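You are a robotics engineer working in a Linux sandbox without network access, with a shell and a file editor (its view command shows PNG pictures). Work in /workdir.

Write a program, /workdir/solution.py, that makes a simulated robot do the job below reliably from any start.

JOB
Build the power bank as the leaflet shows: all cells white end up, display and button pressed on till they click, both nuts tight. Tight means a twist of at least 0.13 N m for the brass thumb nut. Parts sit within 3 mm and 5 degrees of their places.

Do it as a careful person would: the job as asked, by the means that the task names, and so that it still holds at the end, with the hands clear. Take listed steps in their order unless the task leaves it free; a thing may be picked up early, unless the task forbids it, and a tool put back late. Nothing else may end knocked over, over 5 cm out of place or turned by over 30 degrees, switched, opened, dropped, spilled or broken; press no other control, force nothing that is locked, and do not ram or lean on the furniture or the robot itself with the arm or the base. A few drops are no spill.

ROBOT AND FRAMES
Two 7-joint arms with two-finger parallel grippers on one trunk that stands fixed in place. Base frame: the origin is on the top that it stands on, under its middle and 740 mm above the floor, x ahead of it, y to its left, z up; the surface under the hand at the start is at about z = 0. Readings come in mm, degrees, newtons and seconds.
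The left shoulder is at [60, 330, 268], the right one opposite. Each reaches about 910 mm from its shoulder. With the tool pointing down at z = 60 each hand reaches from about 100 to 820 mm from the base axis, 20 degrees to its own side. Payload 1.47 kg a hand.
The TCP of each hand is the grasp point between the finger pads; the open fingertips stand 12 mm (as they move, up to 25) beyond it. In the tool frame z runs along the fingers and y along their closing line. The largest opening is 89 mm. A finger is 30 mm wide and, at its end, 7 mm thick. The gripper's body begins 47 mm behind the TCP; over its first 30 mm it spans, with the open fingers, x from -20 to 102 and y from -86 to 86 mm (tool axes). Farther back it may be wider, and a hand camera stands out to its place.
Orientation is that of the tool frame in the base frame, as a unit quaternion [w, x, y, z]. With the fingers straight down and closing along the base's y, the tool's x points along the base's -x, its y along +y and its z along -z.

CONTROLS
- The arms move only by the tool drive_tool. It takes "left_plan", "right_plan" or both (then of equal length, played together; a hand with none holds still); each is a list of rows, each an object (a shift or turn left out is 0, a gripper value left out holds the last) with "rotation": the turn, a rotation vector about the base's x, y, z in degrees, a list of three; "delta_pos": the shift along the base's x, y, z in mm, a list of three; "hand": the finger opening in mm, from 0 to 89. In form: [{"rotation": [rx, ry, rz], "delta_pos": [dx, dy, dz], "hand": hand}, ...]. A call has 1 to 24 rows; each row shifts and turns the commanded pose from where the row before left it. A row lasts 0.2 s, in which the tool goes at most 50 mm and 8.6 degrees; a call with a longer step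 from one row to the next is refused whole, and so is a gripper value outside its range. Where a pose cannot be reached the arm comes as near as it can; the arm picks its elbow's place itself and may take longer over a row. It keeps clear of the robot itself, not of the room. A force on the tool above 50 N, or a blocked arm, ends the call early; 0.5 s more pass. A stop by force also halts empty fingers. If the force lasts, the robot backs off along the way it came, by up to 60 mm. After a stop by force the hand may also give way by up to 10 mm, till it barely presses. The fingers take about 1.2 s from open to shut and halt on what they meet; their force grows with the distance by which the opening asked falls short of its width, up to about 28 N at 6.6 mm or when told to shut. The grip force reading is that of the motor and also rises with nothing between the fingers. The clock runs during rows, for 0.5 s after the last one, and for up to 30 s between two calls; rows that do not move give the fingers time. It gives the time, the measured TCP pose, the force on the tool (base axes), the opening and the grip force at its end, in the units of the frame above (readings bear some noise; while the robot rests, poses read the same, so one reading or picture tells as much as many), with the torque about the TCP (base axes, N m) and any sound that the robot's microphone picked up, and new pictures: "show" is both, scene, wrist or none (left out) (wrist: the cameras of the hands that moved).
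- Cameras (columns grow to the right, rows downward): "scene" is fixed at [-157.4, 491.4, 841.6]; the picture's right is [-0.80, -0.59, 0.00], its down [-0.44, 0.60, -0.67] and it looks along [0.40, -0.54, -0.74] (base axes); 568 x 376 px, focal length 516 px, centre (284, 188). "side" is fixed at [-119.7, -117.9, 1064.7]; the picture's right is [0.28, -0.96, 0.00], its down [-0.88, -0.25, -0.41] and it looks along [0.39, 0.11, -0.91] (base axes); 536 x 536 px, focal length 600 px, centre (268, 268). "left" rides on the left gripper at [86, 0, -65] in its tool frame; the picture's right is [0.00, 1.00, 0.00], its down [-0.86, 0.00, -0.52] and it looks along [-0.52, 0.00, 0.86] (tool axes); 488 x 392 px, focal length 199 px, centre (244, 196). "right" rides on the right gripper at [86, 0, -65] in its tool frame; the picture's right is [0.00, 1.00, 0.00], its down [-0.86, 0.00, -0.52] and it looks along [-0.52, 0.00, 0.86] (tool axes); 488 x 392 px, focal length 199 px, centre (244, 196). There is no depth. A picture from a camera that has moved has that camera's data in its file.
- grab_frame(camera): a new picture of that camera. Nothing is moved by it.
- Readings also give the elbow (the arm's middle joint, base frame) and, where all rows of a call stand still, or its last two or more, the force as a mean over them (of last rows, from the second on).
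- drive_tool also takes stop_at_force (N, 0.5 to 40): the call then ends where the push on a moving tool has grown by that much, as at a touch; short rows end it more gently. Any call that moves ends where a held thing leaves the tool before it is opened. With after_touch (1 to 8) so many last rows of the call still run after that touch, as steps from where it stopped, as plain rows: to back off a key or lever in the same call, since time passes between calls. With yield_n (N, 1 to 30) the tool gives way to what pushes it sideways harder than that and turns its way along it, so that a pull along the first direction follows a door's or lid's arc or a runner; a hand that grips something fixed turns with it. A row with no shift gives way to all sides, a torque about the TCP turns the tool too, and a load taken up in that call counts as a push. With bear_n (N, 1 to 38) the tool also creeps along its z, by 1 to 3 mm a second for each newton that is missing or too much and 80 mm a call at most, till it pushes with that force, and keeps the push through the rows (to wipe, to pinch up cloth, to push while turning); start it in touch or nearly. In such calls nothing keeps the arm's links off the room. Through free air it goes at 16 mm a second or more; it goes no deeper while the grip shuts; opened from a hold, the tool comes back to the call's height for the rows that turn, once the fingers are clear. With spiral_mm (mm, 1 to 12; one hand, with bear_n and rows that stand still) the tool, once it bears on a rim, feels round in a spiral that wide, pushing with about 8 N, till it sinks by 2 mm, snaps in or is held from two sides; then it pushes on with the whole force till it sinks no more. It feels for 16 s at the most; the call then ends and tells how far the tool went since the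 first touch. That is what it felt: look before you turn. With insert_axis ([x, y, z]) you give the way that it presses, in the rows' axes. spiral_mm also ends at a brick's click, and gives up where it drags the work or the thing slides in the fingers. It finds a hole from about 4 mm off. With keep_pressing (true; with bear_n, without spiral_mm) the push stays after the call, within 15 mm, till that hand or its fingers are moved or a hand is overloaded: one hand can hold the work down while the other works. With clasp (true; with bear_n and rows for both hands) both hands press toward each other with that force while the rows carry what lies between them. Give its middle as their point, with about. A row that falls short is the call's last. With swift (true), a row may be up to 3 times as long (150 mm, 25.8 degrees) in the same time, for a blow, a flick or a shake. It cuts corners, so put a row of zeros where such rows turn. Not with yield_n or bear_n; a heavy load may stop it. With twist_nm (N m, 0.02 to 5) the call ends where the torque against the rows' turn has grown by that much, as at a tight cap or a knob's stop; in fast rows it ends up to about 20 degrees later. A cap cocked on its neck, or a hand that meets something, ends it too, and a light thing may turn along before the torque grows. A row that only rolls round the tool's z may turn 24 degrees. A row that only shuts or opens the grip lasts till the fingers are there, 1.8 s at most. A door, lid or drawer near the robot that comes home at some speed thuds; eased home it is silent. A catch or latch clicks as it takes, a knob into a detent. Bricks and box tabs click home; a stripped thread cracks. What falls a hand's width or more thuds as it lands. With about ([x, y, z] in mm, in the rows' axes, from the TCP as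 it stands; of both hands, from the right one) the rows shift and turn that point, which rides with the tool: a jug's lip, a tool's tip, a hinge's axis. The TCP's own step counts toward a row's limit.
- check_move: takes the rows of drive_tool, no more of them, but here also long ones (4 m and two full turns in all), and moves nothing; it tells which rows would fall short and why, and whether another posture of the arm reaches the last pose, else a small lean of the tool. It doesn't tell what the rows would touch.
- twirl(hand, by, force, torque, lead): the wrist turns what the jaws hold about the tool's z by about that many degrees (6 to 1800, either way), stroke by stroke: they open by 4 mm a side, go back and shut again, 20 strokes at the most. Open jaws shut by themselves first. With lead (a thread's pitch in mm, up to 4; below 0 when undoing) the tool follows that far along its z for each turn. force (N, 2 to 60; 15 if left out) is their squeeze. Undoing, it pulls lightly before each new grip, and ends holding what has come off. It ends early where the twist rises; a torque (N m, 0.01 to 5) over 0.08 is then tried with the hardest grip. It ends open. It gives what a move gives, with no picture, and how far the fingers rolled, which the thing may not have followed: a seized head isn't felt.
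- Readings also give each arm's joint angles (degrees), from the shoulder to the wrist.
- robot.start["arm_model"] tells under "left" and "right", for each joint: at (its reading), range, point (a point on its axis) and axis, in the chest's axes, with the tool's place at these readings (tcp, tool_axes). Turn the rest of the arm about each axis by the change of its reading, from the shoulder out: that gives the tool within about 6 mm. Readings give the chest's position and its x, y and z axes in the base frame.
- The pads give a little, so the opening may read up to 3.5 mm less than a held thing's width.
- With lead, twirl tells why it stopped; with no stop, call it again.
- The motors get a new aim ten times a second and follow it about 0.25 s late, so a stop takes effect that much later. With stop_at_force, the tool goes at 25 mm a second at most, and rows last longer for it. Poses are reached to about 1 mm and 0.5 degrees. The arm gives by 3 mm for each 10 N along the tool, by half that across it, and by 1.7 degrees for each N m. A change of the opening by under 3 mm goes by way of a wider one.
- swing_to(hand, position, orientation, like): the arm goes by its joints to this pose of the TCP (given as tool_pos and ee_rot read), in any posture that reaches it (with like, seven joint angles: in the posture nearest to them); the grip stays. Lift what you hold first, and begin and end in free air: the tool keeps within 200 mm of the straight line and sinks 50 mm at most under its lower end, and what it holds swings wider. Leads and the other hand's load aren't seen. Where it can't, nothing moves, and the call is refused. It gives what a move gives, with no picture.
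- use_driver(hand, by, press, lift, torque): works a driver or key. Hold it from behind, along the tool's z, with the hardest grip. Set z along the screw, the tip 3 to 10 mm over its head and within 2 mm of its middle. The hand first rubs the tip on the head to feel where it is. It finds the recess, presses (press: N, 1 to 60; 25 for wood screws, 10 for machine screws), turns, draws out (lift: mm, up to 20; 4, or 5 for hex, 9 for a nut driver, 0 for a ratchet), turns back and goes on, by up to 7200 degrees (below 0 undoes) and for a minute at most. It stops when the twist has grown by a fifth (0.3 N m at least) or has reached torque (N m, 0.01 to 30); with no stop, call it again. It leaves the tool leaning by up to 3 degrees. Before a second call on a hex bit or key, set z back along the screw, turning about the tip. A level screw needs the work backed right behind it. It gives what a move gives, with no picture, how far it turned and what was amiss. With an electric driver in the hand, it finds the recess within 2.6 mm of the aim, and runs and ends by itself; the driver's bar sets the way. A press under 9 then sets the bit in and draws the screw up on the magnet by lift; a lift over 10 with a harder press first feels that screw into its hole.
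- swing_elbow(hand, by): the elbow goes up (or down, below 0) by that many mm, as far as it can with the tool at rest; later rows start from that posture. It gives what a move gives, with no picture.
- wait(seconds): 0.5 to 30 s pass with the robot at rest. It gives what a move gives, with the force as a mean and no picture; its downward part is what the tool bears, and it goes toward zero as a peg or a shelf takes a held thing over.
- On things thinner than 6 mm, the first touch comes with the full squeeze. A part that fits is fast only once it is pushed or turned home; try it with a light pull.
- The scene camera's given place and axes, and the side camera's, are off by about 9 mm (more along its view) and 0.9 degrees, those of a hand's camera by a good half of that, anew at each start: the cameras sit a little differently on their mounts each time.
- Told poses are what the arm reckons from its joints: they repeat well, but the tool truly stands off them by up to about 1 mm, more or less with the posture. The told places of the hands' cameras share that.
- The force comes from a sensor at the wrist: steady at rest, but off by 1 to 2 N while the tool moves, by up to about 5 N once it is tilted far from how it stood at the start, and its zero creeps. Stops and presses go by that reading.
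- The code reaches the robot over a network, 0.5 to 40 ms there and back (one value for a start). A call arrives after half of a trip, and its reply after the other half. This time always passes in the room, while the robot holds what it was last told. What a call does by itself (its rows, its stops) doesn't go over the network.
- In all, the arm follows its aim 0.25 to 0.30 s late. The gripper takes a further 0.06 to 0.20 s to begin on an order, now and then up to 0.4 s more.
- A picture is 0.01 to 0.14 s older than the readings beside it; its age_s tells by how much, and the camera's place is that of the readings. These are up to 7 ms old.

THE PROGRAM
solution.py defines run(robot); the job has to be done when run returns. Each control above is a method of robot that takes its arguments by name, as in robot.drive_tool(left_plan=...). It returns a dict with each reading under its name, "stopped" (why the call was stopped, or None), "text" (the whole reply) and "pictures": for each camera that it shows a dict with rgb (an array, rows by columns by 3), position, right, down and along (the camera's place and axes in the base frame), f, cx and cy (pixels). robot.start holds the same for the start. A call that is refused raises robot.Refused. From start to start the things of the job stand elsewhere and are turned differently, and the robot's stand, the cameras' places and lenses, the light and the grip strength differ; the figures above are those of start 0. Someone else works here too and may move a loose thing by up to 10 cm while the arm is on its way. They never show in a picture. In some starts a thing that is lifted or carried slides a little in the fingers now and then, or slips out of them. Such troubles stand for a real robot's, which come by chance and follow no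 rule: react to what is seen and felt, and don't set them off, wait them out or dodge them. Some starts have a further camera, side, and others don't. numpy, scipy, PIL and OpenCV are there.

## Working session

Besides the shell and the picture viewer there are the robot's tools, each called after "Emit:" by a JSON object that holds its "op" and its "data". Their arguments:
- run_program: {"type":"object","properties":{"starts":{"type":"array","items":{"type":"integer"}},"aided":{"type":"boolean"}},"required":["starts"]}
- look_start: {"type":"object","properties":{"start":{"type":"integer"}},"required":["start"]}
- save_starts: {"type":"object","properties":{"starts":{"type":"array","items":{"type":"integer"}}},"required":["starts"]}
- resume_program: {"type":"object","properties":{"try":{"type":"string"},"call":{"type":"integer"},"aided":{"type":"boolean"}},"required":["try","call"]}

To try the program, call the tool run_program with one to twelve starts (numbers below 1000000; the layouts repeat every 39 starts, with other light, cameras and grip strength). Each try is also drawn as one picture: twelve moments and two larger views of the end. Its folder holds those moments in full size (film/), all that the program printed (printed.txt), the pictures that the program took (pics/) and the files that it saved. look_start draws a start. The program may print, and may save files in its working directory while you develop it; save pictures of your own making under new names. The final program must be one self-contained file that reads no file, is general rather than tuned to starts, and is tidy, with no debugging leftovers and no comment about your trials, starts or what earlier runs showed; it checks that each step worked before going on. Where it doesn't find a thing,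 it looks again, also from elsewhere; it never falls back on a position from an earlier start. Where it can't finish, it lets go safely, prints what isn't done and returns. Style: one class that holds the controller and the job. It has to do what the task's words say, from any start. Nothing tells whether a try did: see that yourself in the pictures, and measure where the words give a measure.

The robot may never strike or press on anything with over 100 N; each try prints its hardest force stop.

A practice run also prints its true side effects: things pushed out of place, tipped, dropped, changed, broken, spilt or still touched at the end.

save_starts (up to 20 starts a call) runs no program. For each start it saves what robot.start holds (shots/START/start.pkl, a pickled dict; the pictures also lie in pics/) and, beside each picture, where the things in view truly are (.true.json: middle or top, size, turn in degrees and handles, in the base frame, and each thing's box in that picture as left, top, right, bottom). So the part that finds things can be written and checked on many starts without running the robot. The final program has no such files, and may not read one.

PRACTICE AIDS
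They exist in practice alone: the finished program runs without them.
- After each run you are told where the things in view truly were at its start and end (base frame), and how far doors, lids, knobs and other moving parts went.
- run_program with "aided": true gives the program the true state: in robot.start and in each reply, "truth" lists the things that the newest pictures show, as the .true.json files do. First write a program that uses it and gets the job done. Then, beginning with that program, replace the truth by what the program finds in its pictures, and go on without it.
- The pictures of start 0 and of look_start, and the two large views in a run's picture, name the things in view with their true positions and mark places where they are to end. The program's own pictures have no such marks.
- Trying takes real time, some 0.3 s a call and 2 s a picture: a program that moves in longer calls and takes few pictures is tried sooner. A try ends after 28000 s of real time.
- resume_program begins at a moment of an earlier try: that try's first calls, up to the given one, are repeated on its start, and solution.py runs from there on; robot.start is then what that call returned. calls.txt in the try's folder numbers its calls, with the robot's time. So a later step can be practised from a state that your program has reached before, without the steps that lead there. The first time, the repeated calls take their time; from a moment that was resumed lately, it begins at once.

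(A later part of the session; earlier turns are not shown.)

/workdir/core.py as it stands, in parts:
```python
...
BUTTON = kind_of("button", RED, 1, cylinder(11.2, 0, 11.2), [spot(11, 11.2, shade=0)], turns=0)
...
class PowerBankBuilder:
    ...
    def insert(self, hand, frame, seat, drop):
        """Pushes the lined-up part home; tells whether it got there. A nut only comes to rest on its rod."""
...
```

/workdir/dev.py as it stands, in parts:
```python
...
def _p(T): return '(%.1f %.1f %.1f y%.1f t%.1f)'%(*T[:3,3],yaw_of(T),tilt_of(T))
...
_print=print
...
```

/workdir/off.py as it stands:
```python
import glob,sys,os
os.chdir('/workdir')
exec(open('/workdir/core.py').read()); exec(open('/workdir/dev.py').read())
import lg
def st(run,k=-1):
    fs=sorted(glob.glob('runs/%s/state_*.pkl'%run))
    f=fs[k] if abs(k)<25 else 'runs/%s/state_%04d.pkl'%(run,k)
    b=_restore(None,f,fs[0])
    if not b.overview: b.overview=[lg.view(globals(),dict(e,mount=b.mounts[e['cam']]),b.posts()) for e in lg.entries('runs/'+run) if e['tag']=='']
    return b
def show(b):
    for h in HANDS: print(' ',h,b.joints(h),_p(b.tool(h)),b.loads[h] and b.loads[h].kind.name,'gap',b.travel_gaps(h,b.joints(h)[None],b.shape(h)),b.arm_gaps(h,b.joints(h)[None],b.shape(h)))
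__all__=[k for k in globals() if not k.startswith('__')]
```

Emit:
{"op": "run_program", "data": {"starts": [11,16,26,21,22,23,24,28,29,31,37], "aided": true}}

```text
start 11: the program ran to its end; ended at 27 s after 57 calls; force stops 0; side effects: none; picture: runs/042_start11/film.png
truly, at the start (base frame, mm): power bank base middle [181.0, 13.0, 54.0], turned -171.0 degrees; green contact plate middle [197.0, -111.0, 3.0], turned -85.0 degrees; black cell holder middle [419.0, -252.0, 12.0], turned -166.0 degrees; purple cell middle [305.0, 217.0, 33.0], turned -90.0 degrees; purple cell middle [305.0, 167.0, 33.0], turned -43.0 degrees; purple cell middle [337.0, 110.0, 33.0], turned 13.0 degrees; purple cell middle [313.0, -170.0, 33.0], turned 113.0 degrees; purple cell middle [292.0, 255.0, 33.0], turned 84.0 degrees; purple cell middle [255.0, 167.0, 33.0], turned 145.0 degrees; purple cell middle [255.0, 117.0, 33.0], turned -168.0 degrees; purple cell middle [280.0, -11.0, 33.0], turned 96.0 degrees; orange cell cap middle [584.0, -335.0, 7.0], turned -37.0 degrees; white spacer middle [253.0, -70.0, 5.0], turned -12.0 degrees; white spacer middle [270.0, -137.0, 5.0], turned -68.0 degrees; blue control board middle [388.0, 130.0, 15.0], turned -92.0 degrees; silver case middle [368.0, -11.0, 40.0], turned -55.0 degrees
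truly, at the end (base frame, mm): power bank base middle [181.0, 13.0, 54.0], turned -171.0 degrees; green contact plate middle [197.0, -111.0, 3.0], turned -85.0 degrees; black cell holder middle [419.0, -252.0, 12.0], turned -166.0 degrees; purple cell middle [305.0, 217.0, 33.0], turned -90.0 degrees; purple cell middle [305.0, 167.0, 33.0], turned -43.0 degrees; purple cell middle [337.0, 110.0, 33.0], turned 13.0 degrees; purple cell middle [313.0, -170.0, 33.0], turned 113.0 degrees; purple cell middle [292.0, 255.0, 33.0], turned 84.0 degrees; purple cell middle [255.0, 167.0, 33.0], turned 145.0 degrees; purple cell middle [255.0, 117.0, 33.0], turned -168.0 degrees; purple cell middle [280.0, -11.0, 33.0], turned 96.0 degrees; orange cell cap middle [584.0, -335.0, 7.0], turned -37.0 degrees; white spacer middle [253.0, -70.0, 5.0], turned -12.0 degrees; white spacer middle [270.0, -137.0, 5.0], turned -68.0 degrees; blue control board middle [388.0, 130.0, 15.0], turned -92.0 degrees; silver case middle [368.0, -11.0, 40.0], turned -55.0 degrees

start 16: the program ran to its end; ended at 70 s after 30 calls; force stops 0; side effects: none; picture: runs/042_start16/film.png
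truly, at the start (base frame, mm): power bank base middle [137.0, -167.0, 54.0], turned 100.0 degrees; green contact plate middle [274.0, -229.0, 10.0], turned -119.0 degrees; black cell holder middle [428.0, -231.0, 12.0], turned 100.0 degrees; purple cell middle [305.0, 218.0, 33.0], turned -90.0 degrees; purple cell middle [305.0, 167.0, 33.0], turned -43.0 degrees; purple cell middle [388.0, 129.0, 34.0], turned -17.0 degrees; purple cell middle [212.0, -35.0, 33.0], turned 132.0 degrees; purple cell middle [263.0, 275.0, 33.0], turned 22.0 degrees; purple cell middle [255.0, 167.0, 33.0], turned 145.0 degrees; purple cell middle [255.0, 118.0, 33.0], turned -168.0 degrees; purple cell middle [319.0, -141.0, 33.0], turned 10.0 degrees; orange cell cap middle [309.0, -38.0, 7.0], turned 26.0 degrees; white spacer middle [495.0, -301.0, 5.0], turned 80.0 degrees; white spacer middle [197.0, 14.0, 5.0], turned -148.0 degrees; blue control board middle [95.0, -2.0, 7.0], turned -86.0 degrees; silver case middle [440.0, -33.0, 40.0], turned -92.0 degrees
truly, at the end (base frame, mm): power bank base middle [137.0, -167.0, 54.0], turned 100.0 degrees; green contact plate middle [274.0, -229.0, 10.0], turned -119.0 degrees; black cell holder middle [428.0, -231.0, 12.0], turned 100.0 degrees; purple cell middle [305.0, 218.0, 33.0], turned -90.0 degrees; purple cell middle [305.0, 167.0, 33.0], turned -43.0 degrees; purple cell middle [388.0, 129.0, 34.0], turned -17.0 degrees; purple cell middle [212.0, -35.0, 33.0], turned 132.0 degrees; purple cell middle [263.0, 275.0, 33.0], turned 22.0 degrees; purple cell middle [255.0, 167.0, 33.0], turned 145.0 degrees; purple cell middle [255.0, 118.0, 33.0], turned -168.0 degrees; purple cell middle [319.0, -141.0, 33.0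], turned 10.0 degrees; orange cell cap middle [309.0, -38.0, 7.0], turned 26.0 degrees; white spacer middle [495.0, -301.0, 5.0], turned 80.0 degrees; white spacer middle [197.0, 14.0, 5.0], turned -148.0 degrees; blue control board middle [400.0, 230.0, 7.0], turned 149.0 degrees; silver case middle [440.0, -33.0, 40.0], turned -92.0 degrees

start 26: the program ran to its end; ended at 0 s after 0 calls; force stops 0; side effects: none; picture: runs/042_start26/film.png
truly, at the start (base frame, mm): power bank base middle [249.0, -91.0, 54.0], turned 176.0 degrees; green contact plate middle [251.0, -225.0, 11.0], turned -98.0 degrees; black cell holder middle [235.0, -369.0, 12.0], turned -116.0 degrees; purple cell middle [361.0, 249.0, 33.0], turned 114.0 degrees; purple cell middle [305.0, 167.0, 33.0], turned -43.0 degrees; purple cell middle [383.0, 122.0, 34.0], turned -64.0 degrees; purple cell middle [360.0, 48.0, 33.0], turned 135.0 degrees; purple cell middle [192.0, 209.0, 33.0], turned -146.0 degrees; purple cell middle [255.0, 167.0, 33.0], turned 145.0 degrees; purple cell middle [224.0, 81.0, 33.0], turned 126.0 degrees; purple cell middle [284.0, 12.0, 33.0], turned 167.0 degrees; orange cell cap middle [383.0, -153.0, 7.0], turned 15.0 degrees; white spacer middle [399.0, -55.0, 5.0], turned 107.0 degrees; white spacer middle [347.0, -49.0, 5.0], turned 32.0 degrees; blue control board middle [197.0, 2.0, 7.0], turned 23.0 degrees; silver case middle [466.0, -40.0, 40.0], turned -88.0 degrees
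truly, at the end (base frame, mm): power bank base middle [249.0, -91.0, 54.0], turned 176.0 degrees; green contact plate middle [251.0, -225.0, 11.0], turned -98.0 degrees; black cell holder middle [235.0, -369.0, 12.0], turned -116.0 degrees; purple cell middle [361.0, 249.0, 33.0], turned 114.0 degrees; purple cell middle [305.0, 167.0, 33.0], turned -43.0 degrees; purple cell middle [383.0, 122.0, 34.0], turned -64.0 degrees; purple cell middle [360.0, 48.0, 33.0], turned 135.0 degrees; purple cell middle [192.0, 209.0, 33.0], turned -146.0 degrees; purple cell middle [255.0, 167.0, 33.0], turned 145.0 degrees; purple cell middle [224.0, 81.0, 33.0], turned 126.0 degrees; purple cell middle [284.0, 12.0, 33.0], turned 167.0 degrees; orange cell cap middle [383.0, -153.0, 7.0], turned 15.0 degrees; white spacer middle [399.0, -55.0, 5.0], turned 107.0 degrees; white spacer middle [347.0, -49.0, 5.0], turned 32.0 degrees; blue control board middle [197.0, 2.0, 7.0], turned 23.0 degrees; silver case middle [466.0, -40.0, 40.0], turned -88.0 degrees

start 21: the program ran to its end; ended at 73 s after 29 calls; force stops 0; side effects: none; picture: runs/042_start21/film.png
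truly, at the start (base frame, mm): power bank base middle [259.0, -363.0, 54.0], turned -35.0 degrees; green contact plate middle [219.0, -571.0, 11.0], turned -60.0 degrees; black cell holder middle [-24.0, -591.0, 12.0], turned -111.0 degrees; purple cell middle [255.0, -132.0, 33.0], turned -90.0 degrees; purple cell middle [255.0, -183.0, 33.0], turned -43.0 degrees; purple cell middle [255.0, -232.0, 33.0], turned 4.0 degrees; purple cell middle [291.0, -454.0, 33.0], turned -31.0 degrees; purple cell middle [263.0, -35.0, 33.0], turned 71.0 degrees; purple cell middle [205.0, -183.0, 33.0], turned 145.0 degrees; purple cell middle [205.0, -232.0, 33.0], turned -168.0 degrees; purple cell middle [92.0, -451.0, 33.0], turned 147.0 degrees; orange cell cap middle [9.0, -461.0, 7.0], turned 81.0 degrees; white spacer middle [363.0, -633.0, 5.0], turned 176.0 degrees; white spacer middle [138.0, -469.0, 5.0], turned -148.0 degrees; blue control board middle [333.0, -216.0, 15.0], turned -97.0 degrees; silver case middle [407.0, -332.0, 40.0], turned 177.0 degrees
truly, at the end (base frame, mm): power bank base middle [259.0, -363.0, 54.0], turned -35.0 degrees; green contact plate middle [219.0, -571.0, 11.0], turned -60.0 degrees; black cell holder middle [-24.0, -591.0, 12.0], turned -111.0 degrees; purple cell middle [255.0, -132.0, 33.0], turned -90.0 degrees; purple cell middle [255.0, -183.0, 33.0], turned -43.0 degrees; purple cell middle [255.0, -232.0, 33.0], turned 4.0 degrees; purple cell middle [291.0, -454.0, 33.0], turned -31.0 degrees; purple cell middle [263.0, -35.0, 33.0], turned 71.0 degrees; purple cell middle [205.0, -183.0, 33.0], turned 145.0 degrees; purple cell middle [205.0, -232.0, 33.0], turned -168.0 degrees; purple cell middle [92.0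, -451.0, 33.0], turned 147.0 degrees; orange cell cap middle [9.0, -461.0, 7.0], turned 81.0 degrees; white spacer middle [363.0, -633.0, 5.0], turned 176.0 degrees; blue control board middle [333.0, -216.0, 15.0], turned -97.0 degrees; silver case middle [407.0, -332.0, 40.0], turned 177.0 degrees; grey top plate middle [371.0, 151.0, 4.0], turned 90.0 degrees

start 22: the program ran to its end; ended at 136 s after 68 calls; force stops 0; side effects: none; picture: runs/042_start22/film.png
truly, at the start (base frame, mm): power bank base middle [300.0, -46.0, 54.0], turned -109.0 degrees; green contact plate middle [164.0, -138.0, 3.0], turned -97.0 degrees; black cell holder middle [356.0, -180.0, 12.0], turned -4.0 degrees; purple cell middle [305.0, 217.0, 33.0], turned -90.0 degrees; purple cell middle [305.0, 167.0, 33.0], turned -43.0 degrees; purple cell middle [305.0, 117.0, 33.0], turned 4.0 degrees; purple cell middle [408.0, -84.0, 33.0], turned -143.0 degrees; purple cell middle [196.0, 176.0, 33.0], turned -110.0 degrees; purple cell middle [255.0, 167.0, 33.0], turned 145.0 degrees; purple cell middle [255.0, 117.0, 33.0], turned -168.0 degrees; purple cell middle [120.0, -51.0, 33.0], turned -22.0 degrees; orange cell cap middle [464.0, -275.0, 7.0], turned -86.0 degrees; white spacer middle [210.0, -296.0, 5.0], turned 68.0 degrees; white spacer middle [439.0, -171.0, 5.0], turned 147.0 degrees; blue control board middle [376.0, 194.0, 13.0], turned -81.0 degrees; silver case middle [445.0, 1.0, 40.0], turned -10.0 degrees
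truly, at the end (base frame, mm): power bank base middle [300.0, -46.0, 54.0], turned -109.0 degrees; green contact plate middle [164.0, -138.0, 3.0], turned -97.0 degrees; black cell holder middle [356.0, -180.0, 12.0], turned -4.0 degrees; purple cell middle [305.0, 217.0, 33.0], turned -90.0 degrees; purple cell middle [305.0, 167.0, 33.0], turned -43.0 degrees; purple cell middle [305.0, 117.0, 33.0], turned 4.0 degrees; purple cell middle [150.0, 145.0, 33.0], turned -165.0 degrees; purple cell middle [196.0, 176.0, 33.0], turned -110.0 degrees; purple cell middle [255.0, 167.0, 33.0], turned 145.0 degrees; purple cell middle [255.0, 117.0, 33.0], turned -168.0 degrees; purple cell middle [120.0, -51.0, 33.0], turned -22.0 degrees; orange cell cap middle [464.0, -275.0, 7.0], turned -86.0 degrees; white spacer middle [210.0, -296.0, 5.0], turned 68.0 degrees; white spacer middle [439.0, -171.0, 5.0], turned 147.0 degrees; blue control board middle [376.0, 194.0, 13.0], turned -81.0 degrees; silver case middle [445.0, 1.0, 40.0], turned -10.0 degrees

start 23: the program ran to its end; ended at 324 s after 109 calls; force stops 0; side effects: none; picture: runs/042_start23/film.png
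truly, at the start (base frame, mm): power bank base middle [333.0, -63.0, 54.0], turned -102.0 degrees; green contact plate middle [361.0, -231.0, 3.0], turned -83.0 degrees; black cell holder middle [435.0, -80.0, 12.0], turned 53.0 degrees; purple cell middle [305.0, 217.0, 33.0], turned -90.0 degrees; purple cell middle [305.0, 167.0, 33.0], turned -43.0 degrees; purple cell middle [305.0, 117.0, 33.0], turned 4.0 degrees; purple cell middle [352.0, 61.0, 33.0], turned -24.0 degrees; purple cell middle [151.0, 195.0, 33.0], turned 97.0 degrees; purple cell middle [255.0, 167.0, 33.0], turned 145.0 degrees; purple cell middle [255.0, 117.0, 33.0], turned -168.0 degrees; purple cell middle [255.0, 67.0, 33.0], turned -121.0 degrees; orange cell cap middle [573.0, -377.0, 7.0], turned -111.0 degrees; white spacer middle [497.0, -360.0, 5.0], turned -113.0 degrees; white spacer middle [443.0, -165.0, 5.0], turned -103.0 degrees; blue control board middle [360.0, 163.0, 12.0], turned -97.0 degrees; silver case middle [215.0, -82.0, 40.0], turned 37.0 degrees
truly, at the end (base frame, mm): power bank base middle [333.0, -63.0, 54.0], turned -102.0 degrees; green contact plate middle [361.0, -231.0, 3.0], turned -83.0 degrees; black cell holder middle [435.0, -80.0, 12.0], turned 53.0 degrees; purple cell middle [305.0, 217.0, 33.0], turned -90.0 degrees; purple cell middle [305.0, 167.0, 33.0], turned -43.0 degrees; purple cell middle [305.0, 117.0, 33.0], turned 4.0 degrees; purple cell middle [143.0, -271.0, 9.0], turned 70.0 degrees; purple cell middle [151.0, 195.0, 33.0], turned 97.0 degrees; purple cell middle [255.0, 167.0, 33.0], turned 145.0 degrees; purple cell middle [255.0, 117.0, 33.0], turned -168.0 degrees; purple cell middle [255.0, 67.0, 33.0], turned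 -121.0 degrees; orange cell cap middle [573.0, -377.0, 7.0], turned -111.0 degrees; white spacer middle [443.0, -165.0, 5.0], turned -103.0 degrees; blue control board middle [360.0, 163.0, 12.0], turned -97.0 degrees; silver case middle [215.0, -82.0, 40.0], turned 37.0 degrees; grey top plate middle [463.0, 144.0, 11.0], turned -108.0 degrees
Trouble: out of reach.
Trouble: out of reach.
Trouble: out of reach.
Trouble: out of reach.
Trouble: out of reach.
Trouble: out of reach.
Trouble: out of reach.
Trouble: out of reach.
Trouble: out of reach.
Trouble: out of reach.

start 24: the program ran to its end; ended at 56 s after 18 calls; force stops 0; side effects: none; picture: runs/042_start24/film.png
truly, at the start (base frame, mm): power bank base middle [133.0, -106.0, 54.0], turned -7.0 degrees; green contact plate middle [256.0, -267.0, 11.0], turned -90.0 degrees; black cell holder middle [296.0, -392.0, 12.0], turned -34.0 degrees; purple cell middle [305.0, 167.0, 33.0], turned -90.0 degrees; purple cell middle [305.0, 117.0, 33.0], turned -43.0 degrees; purple cell middle [367.0, 46.0, 33.0], turned 95.0 degrees; purple cell middle [243.0, -74.0, 33.0], turned -99.0 degrees; purple cell middle [173.0, 237.0, 33.0], turned -10.0 degrees; purple cell middle [255.0, 117.0, 33.0], turned 145.0 degrees; purple cell middle [255.0, 67.0, 33.0], turned -168.0 degrees; purple cell middle [149.0, -9.0, 33.0], turned -178.0 degrees; orange cell cap middle [431.0, -361.0, 7.0], turned -123.0 degrees; white spacer middle [199.0, -238.0, 5.0], turned 110.0 degrees; white spacer middle [425.0, -241.0, 5.0], turned 177.0 degrees; blue control board middle [324.0, -106.0, 7.0], turned -115.0 degrees; silver case middle [444.0, -82.0, 40.0], turned 106.0 degrees
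truly, at the end (base frame, mm): power bank base middle [133.0, -106.0, 54.0], turned -7.0 degrees; green contact plate middle [256.0, -267.0, 11.0], turned -90.0 degrees; black cell holder middle [296.0, -392.0, 12.0], turned -34.0 degrees; purple cell middle [305.0, 167.0, 33.0], turned -90.0 degrees; purple cell middle [305.0, 117.0, 33.0], turned -43.0 degrees; purple cell middle [367.0, 46.0, 33.0], turned 95.0 degrees; purple cell middle [243.0, -74.0, 33.0], turned -99.0 degrees; purple cell middle [173.0, 237.0, 33.0], turned -10.0 degrees; purple cell middle [255.0, 117.0, 33.0], turned 145.0 degrees; purple cell middle [255.0, 67.0, 33.0], turned -168.0 degrees; purple cell middle [147.0, -11.0, 33.0], turned -169.0 degrees; orange cell cap middle [431.0, -361.0, 7.0], turned -123.0 degrees; white spacer middle [199.0, -238.0, 5.0], turned 110.0 degrees; white spacer middle [425.0, -241.0, 5.0], turned 177.0 degrees; blue control board middle [324.0, -106.0, 7.0], turned -115.0 degrees; silver case middle [444.0, -82.0, 40.0], turned 106.0 degrees
CRASH RuntimeError('stopped in row 8 (right hand): the held thing left the tool; the commanded pose is now

start 28: the program ran to its end; ended at 142 s after 69 calls; force stops 0; side effects: none; picture: runs/042_start28/film.png
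truly, at the start (base frame, mm): power bank base middle [353.0, -5.0, 54.0], turned 158.0 degrees; green contact plate middle [165.0, -148.0, 7.0], turned -62.0 degrees; black cell holder middle [301.0, -318.0, 12.0], turned 91.0 degrees; purple cell middle [255.0, 267.0, 33.0], turned -90.0 degrees; purple cell middle [255.0, 217.0, 33.0], turned -43.0 degrees; purple cell middle [255.0, 167.0, 33.0], turned 4.0 degrees; purple cell middle [456.0, 12.0, 33.0], turned -4.0 degrees; purple cell middle [137.0, 211.0, 33.0], turned -152.0 degrees; purple cell middle [205.0, 217.0, 33.0], turned 145.0 degrees; purple cell middle [205.0, 167.0, 33.0], turned -168.0 degrees; purple cell middle [205.0, 117.0, 33.0], turned -121.0 degrees; orange cell cap middle [317.0, -152.0, 7.0], turned -101.0 degrees; white spacer middle [274.0, 64.0, 5.0], turned 158.0 degrees; white spacer middle [417.0, -172.0, 5.0], turned -12.0 degrees; blue control board middle [328.0, 276.0, 11.0], turned 75.0 degrees; silver case middle [142.0, 27.0, 40.0], turned -161.0 degrees
truly, at the end (base frame, mm): power bank base middle [353.0, -5.0, 54.0], turned 158.0 degrees; green contact plate middle [165.0, -148.0, 7.0], turned -62.0 degrees; black cell holder middle [301.0, -318.0, 12.0], turned 91.0 degrees; purple cell middle [255.0, 267.0, 33.0], turned -90.0 degrees; purple cell middle [255.0, 217.0, 33.0], turned -43.0 degrees; purple cell middle [255.0, 167.0, 33.0], turned 4.0 degrees; purple cell middle [398.0, -117.0, 33.0], turned -74.0 degrees; purple cell middle [137.0, 211.0, 33.0], turned -152.0 degrees; purple cell middle [205.0, 217.0, 33.0], turned 145.0 degrees; purple cell middle [205.0, 167.0, 33.0], turned -168.0 degrees; purple cell middle [205.0, 117.0, 33.0], turned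 -121.0 degrees; orange cell cap middle [317.0, -152.0, 7.0], turned -101.0 degrees; white spacer middle [274.0, 64.0, 5.0], turned 158.0 degrees; white spacer middle [417.0, -172.0, 5.0], turned -12.0 degrees; blue control board middle [328.0, 276.0, 11.0], turned 75.0 degrees; silver case middle [142.0, 27.0, 40.0], turned -161.0 degrees

start 29: the program ran to its end; ended at 141 s after 67 calls; force stops 0; side effects: none; picture: runs/042_start29/film.png
truly, at the start (base frame, mm): power bank base middle [84.0, -125.0, 54.0], turned -83.0 degrees; green contact plate middle [315.0, -307.0, 7.0], turned -123.0 degrees; black cell holder middle [308.0, -189.0, 12.0], turned 6.0 degrees; purple cell middle [214.0, 73.0, 33.0], turned 116.0 degrees; purple cell middle [305.0, 67.0, 33.0], turned -43.0 degrees; purple cell middle [305.0, 17.0, 33.0], turned 4.0 degrees; purple cell middle [305.0, -119.0, 33.0], turned -96.0 degrees; purple cell middle [269.0, 163.0, 33.0], turned -93.0 degrees; purple cell middle [255.0, 67.0, 33.0], turned 145.0 degrees; purple cell middle [255.0, 17.0, 33.0], turned -168.0 degrees; purple cell middle [296.0, -81.0, 33.0], turned 104.0 degrees; orange cell cap middle [221.0, -489.0, 7.0], turned 179.0 degrees; white spacer middle [283.0, -424.0, 5.0], turned 11.0 degrees; white spacer middle [354.0, -474.0, 5.0], turned 95.0 degrees; blue control board middle [431.0, 148.0, 7.0], turned 172.0 degrees; silver case middle [491.0, -188.0, 40.0], turned -82.0 degrees
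truly, at the end (base frame, mm): power bank base middle [84.0, -125.0, 54.0], turned -83.0 degrees; green contact plate middle [315.0, -307.0, 7.0], turned -123.0 degrees; black cell holder middle [308.0, -189.0, 12.0], turned 6.0 degrees; purple cell middle [214.0, 73.0, 33.0], turned 116.0 degrees; purple cell middle [305.0, 67.0, 33.0], turned -43.0 degrees; purple cell middle [139.0, 208.0, 33.0], turned -73.0 degrees; purple cell middle [305.0, -119.0, 33.0], turned -96.0 degrees; purple cell middle [269.0, 163.0, 33.0], turned -93.0 degrees; purple cell middle [255.0, 67.0, 33.0], turned 145.0 degrees; purple cell middle [255.0, 17.0, 33.0], turned -168.0 degrees; purple cell middle [296.0, -81.0, 33.0], turned 104.0 degrees; orange cell cap middle [221.0, -489.0, 7.0], turned 179.0 degrees; white spacer middle [283.0, -424.0, 5.0], turned 11.0 degrees; white spacer middle [354.0, -474.0, 5.0], turned 95.0 degrees; blue control board middle [431.0, 148.0, 7.0], turned 172.0 degrees; silver case middle [491.0, -188.0, 40.0], turned -82.0 degrees

start 31: the program ran to its end; ended at 181 s after 85 calls; force stops 0; side effects: none; picture: runs/042_start31/film.png
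truly, at the start (base frame, mm): power bank base middle [378.0, -299.0, 54.0], turned -28.0 degrees; green contact plate middle [271.0, -353.0, 8.0], turned -84.0 degrees; black cell holder middle [331.0, -539.0, 12.0], turned -81.0 degrees; purple cell middle [324.0, 56.0, 33.0], turned -111.0 degrees; purple cell middle [305.0, -33.0, 33.0], turned -43.0 degrees; purple cell middle [305.0, -82.0, 33.0], turned 4.0 degrees; purple cell middle [305.0, -133.0, 33.0], turned 51.0 degrees; purple cell middle [154.0, 38.0, 33.0], turned -98.0 degrees; purple cell middle [255.0, -33.0, 33.0], turned 145.0 degrees; purple cell middle [255.0, -82.0, 33.0], turned -168.0 degrees; purple cell middle [255.0, -133.0, 33.0], turned -121.0 degrees; orange cell cap middle [150.0, -443.0, 7.0], turned 32.0 degrees; white spacer middle [238.0, -210.0, 5.0], turned -16.0 degrees; white spacer middle [170.0, -298.0, 5.0], turned 83.0 degrees; blue control board middle [371.0, -121.0, 12.0], turned 97.0 degrees; silver case middle [488.0, -344.0, 40.0], turned -96.0 degrees
truly, at the end (base frame, mm): power bank base middle [378.0, -299.0, 54.0], turned -28.0 degrees; green contact plate middle [271.0, -353.0, 8.0], turned -84.0 degrees; black cell holder middle [331.0, -539.0, 12.0], turned -81.0 degrees; purple cell middle [324.0, 56.0, 33.0], turned -111.0 degrees; purple cell middle [305.0, -33.0, 33.0], turned -43.0 degrees; purple cell middle [305.0, -82.0, 33.0], turned 4.0 degrees; purple cell middle [193.0, -151.0, 33.0], turned 28.0 degrees; purple cell middle [154.0, 38.0, 33.0], turned -98.0 degrees; purple cell middle [255.0, -33.0, 33.0], turned 145.0 degrees; purple cell middle [255.0, -82.0, 33.0], turned -168.0 degrees; purple cell middle [255.0, -133.0, 33.0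], turned -121.0 degrees; orange cell cap middle [150.0, -443.0, 7.0], turned 32.0 degrees; white spacer middle [238.0, -210.0, 5.0], turned -16.0 degrees; white spacer middle [170.0, -298.0, 5.0], turned 83.0 degrees; blue control board middle [371.0, -121.0, 12.0], turned 97.0 degrees; silver case middle [488.0, -344.0, 40.0], turned -96.0 degrees

start 37: the program ran to its end; ended at 153 s after 75 calls; force stops 0; side effects: none; picture: runs/042_start37/film.png
truly, at the start (base frame, mm): power bank base middle [234.0, -237.0, 54.0], turned -112.0 degrees; green contact plate middle [318.0, -457.0, 3.0], turned -110.0 degrees; black cell holder middle [339.0, -309.0, 12.0], turned -93.0 degrees; purple cell middle [305.0, 18.0, 33.0], turned -90.0 degrees; purple cell middle [305.0, -33.0, 33.0], turned -43.0 degrees; purple cell middle [305.0, -82.0, 33.0], turned 4.0 degrees; purple cell middle [408.0, -242.0, 33.0], turned 59.0 degrees; purple cell middle [132.0, 121.0, 33.0], turned 160.0 degrees; purple cell middle [255.0, -33.0, 33.0], turned 145.0 degrees; purple cell middle [255.0, -82.0, 33.0], turned -168.0 degrees; purple cell middle [255.0, -133.0, 33.0], turned -121.0 degrees; orange cell cap middle [577.0, -552.0, 7.0], turned 63.0 degrees; white spacer middle [164.0, -552.0, 5.0], turned 174.0 degrees; white spacer middle [396.0, -381.0, 5.0], turned -156.0 degrees; blue control board middle [387.0, -112.0, 13.0], turned 129.0 degrees; silver case middle [487.0, -198.0, 40.0], turned 88.0 degrees
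truly, at the end (base frame, mm): power bank base middle [234.0, -237.0, 54.0], turned -112.0 degrees; green contact plate middle [318.0, -457.0, 3.0], turned -110.0 degrees; black cell holder middle [339.0, -309.0, 12.0], turned -93.0 degrees; purple cell middle [305.0, 18.0, 33.0], turned -90.0 degrees; purple cell middle [305.0, -33.0, 33.0], turned -43.0 degrees; purple cell middle [305.0, -82.0, 33.0], turned 4.0 degrees; purple cell middle [408.0, -242.0, 33.0], turned 59.0 degrees; purple cell middle [132.0, 121.0, 33.0], turned 160.0 degrees; purple cell middle [255.0, -33.0, 33.0], turned 145.0 degrees; purple cell middle [255.0, -82.0, 33.0], turned -168.0 degrees; purple cell middle [134.0, -170.0, 33.0], turned -135.0 degrees; orange cell cap middle [577.0, -552.0, 7.0], turned 63.0 degrees; white spacer middle [164.0, -552.0, 5.0], turned 174.0 degrees; white spacer middle [396.0, -381.0, 5.0], turned -156.0 degrees; blue control board middle [387.0, -112.0, 13.0], turned 129.0 degrees; silver case middle [487.0, -198.0, 40.0], turned 88.0 degrees
```

```bash
cd /workdir; cut -c1-260 runs/042_start11/trace.txt | awk 'NR<4 || /PROBE/ && $3==0 || /slant/' ; for n in 16 21 22 23 28 31; do echo "#### $n"; cut -c1-190 runs/042_start$n/trace.txt | head -32; done
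```

```text
slant -42 4.190955824560248 [  0.23  -3.71   0.11 136.27  -0.2   89.45  -0.24]
PROBE -35 0 20.2 every row is in reach
PROBE -35 20 20.2 every row is in reach
PROBE -42 0 20.2 every row is in reach
PROBE -46 0 20.2 every row is in reach
PROBE -35 0 16.2 every row is in reach
PROBE -42 0 16.2 every row is in reach
PROBE -46 0 16.2 every row is in reach
slant 42 5.704004630926588 [ 93.59  32.89 -98.53 135.18  19.24  94.68 154.02]
PROBE 42 0 20.2 every row is in reach
PROBE 42 0 16.2 every row is in reach
slant 50 2.5599193852684334 [ 69.74  35.87 -77.03 120.98  18.62 102.56 153.59]
PROBE 50 0 20.2 every row is in reach
PROBE 58 0 20.2 every row is in reach
PROBE 66 0 20.2 every row is in reach
PROBE 50 0 16.2 every row is in reach
PROBE 58 0 16.2 every row is in reach
PROBE 66 0 16.2 every row is in reach
#### 16
  plan control board (95.4 -2.7 0.0 y-85.7 t1.0) left 20.1 35 23 (400.0 230.0 0.0 y150.0 t0.0) 52.2
  refit board (95.1 -1.3 0.4 y-86.0 t1.0) [-1.40 -0.14 0.40|0.38 0.97 -0.26] 0.65/206
  refit board (94.9 -1.4 0.2 y-85.7 t0.9) [0.15 -0.28 -0.18|-0.08 -0.32 0.27] 0.65/437
  grip -0.62 22.1 [-0.4 -0.6  0.2]
  load [-0.06 -0.16 -0.35|0.13 0.06 -0.19] now [-13.69 23.44 -33.58|27.22 27.82 86.66] 0.56/208
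  refit board (399.9 229.5 0.5 y149.6 t0.9) [-0.16 0.46 0.47|0.84 -0.14 -0.41] 0.70/250
TRUTH [([400.0, 230.0, 7.0], 149.0, 0)]
  plan control board (399.9 229.5 0.5 y149.6 t0.9) left 5.5 0 24.5 None 70.0
RESULT control board True
end 29 70.0 cpu 21
#### 21
  plan lid (437.3 -180.2 5.4 y-85.6 t12.1) right 19.9 0 52 (370.0 150.0 0.0 y90.0 t0.0) 78.7
  refit lid (437.2 -180.2 6.1 y-85.6 t12.6) [0.04 -0.32 0.66|-0.49 -0.39 -0.04] 0.84/243
  refit lid (436.9 -180.0 5.6 y-85.6 t12.2) [-0.24 -0.13 -0.53|0.37 0.24 0.06] 0.80/526
  grip -0.13 52.4 [ 0.1 -0.1  0.4]
  load [-0.62 0.03 0.01|0.14 -0.44 -0.22] now [26.84 -0.02 -23.21|1.05 0.15 179.97] 0.23/261
  refit lid (371.6 150.5 0.3 y90.3 t0.5) [0.51 -1.56 0.32|0.44 -0.20 0.29] 0.81/242
TRUTH []
  plan lid (371.6 150.5 0.3 y90.3 t0.5) right 5.8 0 52 None 73.1
RESULT lid True
end 28 73.1 cpu 30
#### 22
=== topple 0 59.5
  refit cell (407.2 -84.2 -0.1 y-1.7 t0.0) [0.02 -0.17 0.00|0.00 0.00 -0.00] 0.50/59
  refit cell (407.2 -84.5 -0.3 y-1.7 t0.0) [-0.01 -0.37 -0.17|0.00 0.00 0.00] 0.60/149
  grip 0.76 18.0 [0.2 0.  0.3]
TRUTH [([202.0, -11.0, 33.0], -152.0, 0)]
  search cell [  88.3 -170.   408.3  150. ]
  found cell (201.5 -11.1 -0.1 y0.0 t0.0) 0.47 0.99
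  plan cell (201.5 -11.1 -0.1 y0.0 t0.0) right 0.9 0 18.2 None 81.9
RESULT cell True
=== topple 1 81.9
  refit cell (201.7 -11.2 -0.1 y0.0 t0.0) [0.20 -0.13 -0.01|0.00 0.00 0.00] 0.47/59
  refit cell (201.8 -11.1 -0.1 y-0.0 t0.0) [0.07 0.10 -0.04|0.00 0.00 -0.00] 0.51/150
  grip 0.64 18.0 [ 0.2 -0.1  0.2]
TRUTH [([150.0, 145.0, 33.0], -165.0, 0)]
  search cell [-57.4 -27.4 262.6 292.6]
  found cell (149.7 145.1 0.0 y0.0 t0.0) 0.48 1.00
  plan cell (149.7 145.1 0.0 y0.0 t0.0) right 2.2 0 18.2 None 136.2
RESULT cell True
end 66 136.2 cpu 43
#### 23
=== topple 0 55.0
  refit cell (352.4 60.7 -0.0 y0.5 t0.0) [0.03 0.17 0.00|0.00 0.00 -0.00] 0.49/49
  refit cell (352.6 60.8 0.0 y0.5 t0.0) [0.12 0.11 0.07|0.00 0.00 -0.00] 0.54/96
  grip -1.28 18.4 [-0.3  0.4  0.2]
TRUTH [([143.0, -271.0, 9.0], 70.0, 90)]
  search cell [ 165.8 -414.7  485.8  -94.7]
  search cell [ -60. -544.  742.  440.]
  found fallen cell (144.1 -271.0 0.0 y160.2 t0.0) 0.59 0.96
  white end 0.28 14
!! Trouble: out of reach.
!! Trouble: out of reach.
!! Trouble: out of reach.
!! Trouble: out of reach.
!! Trouble: out of reach.
!! Trouble: out of reach.
!! Trouble: out of reach.
!! Trouble: out of reach.
!! Trouble: out of reach.
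!! Trouble: out of reach.
RESULT cell False
end 108 323.5 cpu 158
#### 28
=== topple 0 62.3
  refit cell (456.3 11.8 0.3 y1.7 t0.0) [0.11 -0.21 -0.00|0.00 0.00 0.00] 0.59/60
  refit cell (456.5 11.7 0.4 y1.7 t0.0) [0.21 -0.08 0.04|0.00 0.00 0.00] 0.67/151
  grip 0.22 18.1 [-0.4 -0.1 -0.3]
TRUTH [([350.0, 98.0, 33.0], -11.0, 0)]
  search cell [238.2 -60.1 558.2 259.9]
  found cell (351.2 97.7 -0.2 y-0.0 t0.0) 0.57 0.99
  plan cell (351.2 97.7 -0.2 y-0.0 t0.0) right 1.0 0 18.2 None 81.0
RESULT cell True
=== topple 1 81.0
  refit cell (351.3 97.9 -0.2 y0.0 t0.0) [0.11 0.15 -0.00|0.00 0.00 0.00] 0.64/60
  refit cell (351.0 98.0 0.1 y0.0 t0.0) [-0.28 0.19 0.25|0.00 0.00 0.00] 0.75/151
  grip -0.09 18.5 [-0.4  0.   0.2]
TRUTH [([398.0, -117.0, 33.0], -74.0, 0)]
  search cell [ 263.8 -235.5  583.8   84.5]
  found cell (398.1 -116.8 -0.1 y-0.0 t0.0) 0.57 0.93
  plan cell (398.1 -116.8 -0.1 y-0.0 t0.0) right 1.2 0 18.2 None 141.6
RESULT cell True
end 67 141.6 cpu 47
#### 31
=== topple 0 74.8
  refit cell (304.3 -132.8 -0.2 y-0.3 t0.0) [-0.93 -0.60 -0.01|0.00 0.00 0.00] 0.54/44
  refit cell (303.8 -132.6 -0.3 y-0.3 t0.0) [-0.48 0.18 -0.14|0.00 0.00 0.00] 0.65/114
  grip -0.39 17.8 [0.1 0.1 0.3]
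TRUTH [([111.0, -179.0, 33.0], 65.0, 0)]
  search cell [  -1.4 -340.4  318.6  -20.4]
  found cell (110.9 -179.3 0.2 y0.0 t0.0) 0.54 0.98
  plan cell (110.9 -179.3 0.2 y0.0 t0.0) left 4.1 0 18.2 None 98.2
RESULT cell True
=== topple 1 98.2
  refit cell (110.5 -179.1 0.2 y-0.0 t0.0) [-0.41 0.23 -0.02|0.00 0.00 -0.00] 0.55/58
  refit cell (110.6 -179.0 -0.1 y-0.0 t0.0) [0.13 0.15 -0.25|0.00 0.00 -0.00] 0.56/147
  grip 0.3 17.8 [ 0.5 -0.1  0.4]
TRUTH [([193.0, -151.0, 33.0], 28.0, 0)]
  search cell [ -18.  -310.6  302.     9.4]
  found cell (191.8 -150.3 0.1 y-0.0 t0.0) 0.40 1.00
  plan cell (191.8 -150.3 0.1 y-0.0 t0.0) left 2.9 0 18.2 None 180.7
RESULT cell True
end 83 180.7 cpu 48
```

```bash
cd /workdir && grep -c PROBE runs/042_start11/trace.txt; grep PROBE runs/042_start11/trace.txt | grep -v "every row" | cut -c1-400 | head; sed -n '536,556p' runs/039_start11/calls.txt | cut -c1-420; awk '$1>=537 && $1<=560' runs/039_start11/swings.txt | cut -c1-200; python3 - <<'E'
import sys; sys.path.insert(0,'/workdir')
from off import *
from off import _print,_p
b=st('039_start11',0); _print([_p(t.pose) for t in b.things if t.kind is BUTTON])
E
```

```text
42
536 798.2 s wait
537 798.2 s grab_frame
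538 818.0 s swing_to
539 820.0 s swing_to
540 822.1 s swing_to
541 823.4 s drive_tool
542 826.5 s swing_to
543 828.7 s swing_to
544 831.1 s swing_to
545 832.1 s wait
546 832.2 s grab_frame
547 833.9 s drive_tool
548 834.0 s check_move
549 836.0 s wait
550 855.2 s swing_to
551 856.2 s wait
552 856.3 s grab_frame
553 857.2 s drive_tool
554 857.2 s check_move
555 859.2 s wait
556 876.8 s swing_to
538 left 59.4 -17.7 4.7 148.5 1.9 49.2 71.8 72.9 -0.3 -15.5 51.3 7.5 35.8 71.8 60.5 -0.2 -3.1 51.3 7.2 35.7 72.0 19.799999999999955
539 left 60.5 -0.2 -3.1 51.3 7.2 35.7 72.0 89.4 -15.2 5.4 40.0 -4.7 24.6 71.8 86.8 -15.3 6.3 40.4 -1.7 24.1 70.4 2.0
540 left 86.8 -15.3 6.3 40.4 -1.7 24.1 70.4 150.0 14.0 10.0 8.0 0.0 40.0 71.8 149.8 14.3 10.3 7.5 -0.2 40.1 71.6 2.1000000000000227
542 right 150.5 14.9 11.7 6.5 -2.8 40.4 66.6 35.6 -26.1 10.2 40.0 1.4 35.2 22.5 35.1 -26.6 9.8 40.9 3.0 34.6 21.8 3.1000000000000227
543 right 35.1 -26.6 9.8 40.9 3.0 34.6 21.8 14.6 -2.1 16.9 58.7 -3.4 70.1 8.6 24.8 -2.1 7.2 58.6 -4.0 70.2 8.8 2.2000000000000455
544 right 24.8 -2.1 7.2 58.6 -4.0 70.2 8.8 0.3 -8.3 0.1 141.2 -0.2 89.1 -0.2 1.5 -8.5 -1.2 141.3 -0.4 89.6 -0.1 2.3999999999999773
550 right 1.6 -7.9 -1.1 140.8 -0.3 89.3 0.0 0.4 -20.8 0.1 150.7 -0.1 85.2 -0.2 1.5 -20.8 -1.1 150.6 -0.5 85.1 0.1 19.200000000000045
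556 right 1.5 -20.9 -1.0 150.7 -0.4 85.2 0.1 0.5 -21.0 0.0 150.7 -0.0 85.2 -0.1 1.5 -20.9 -1.0 150.7 -0.4 85.2 0.1 17.59999999999991
['(146.6 -331.1 0.0 y0.6 t0.0)']
```

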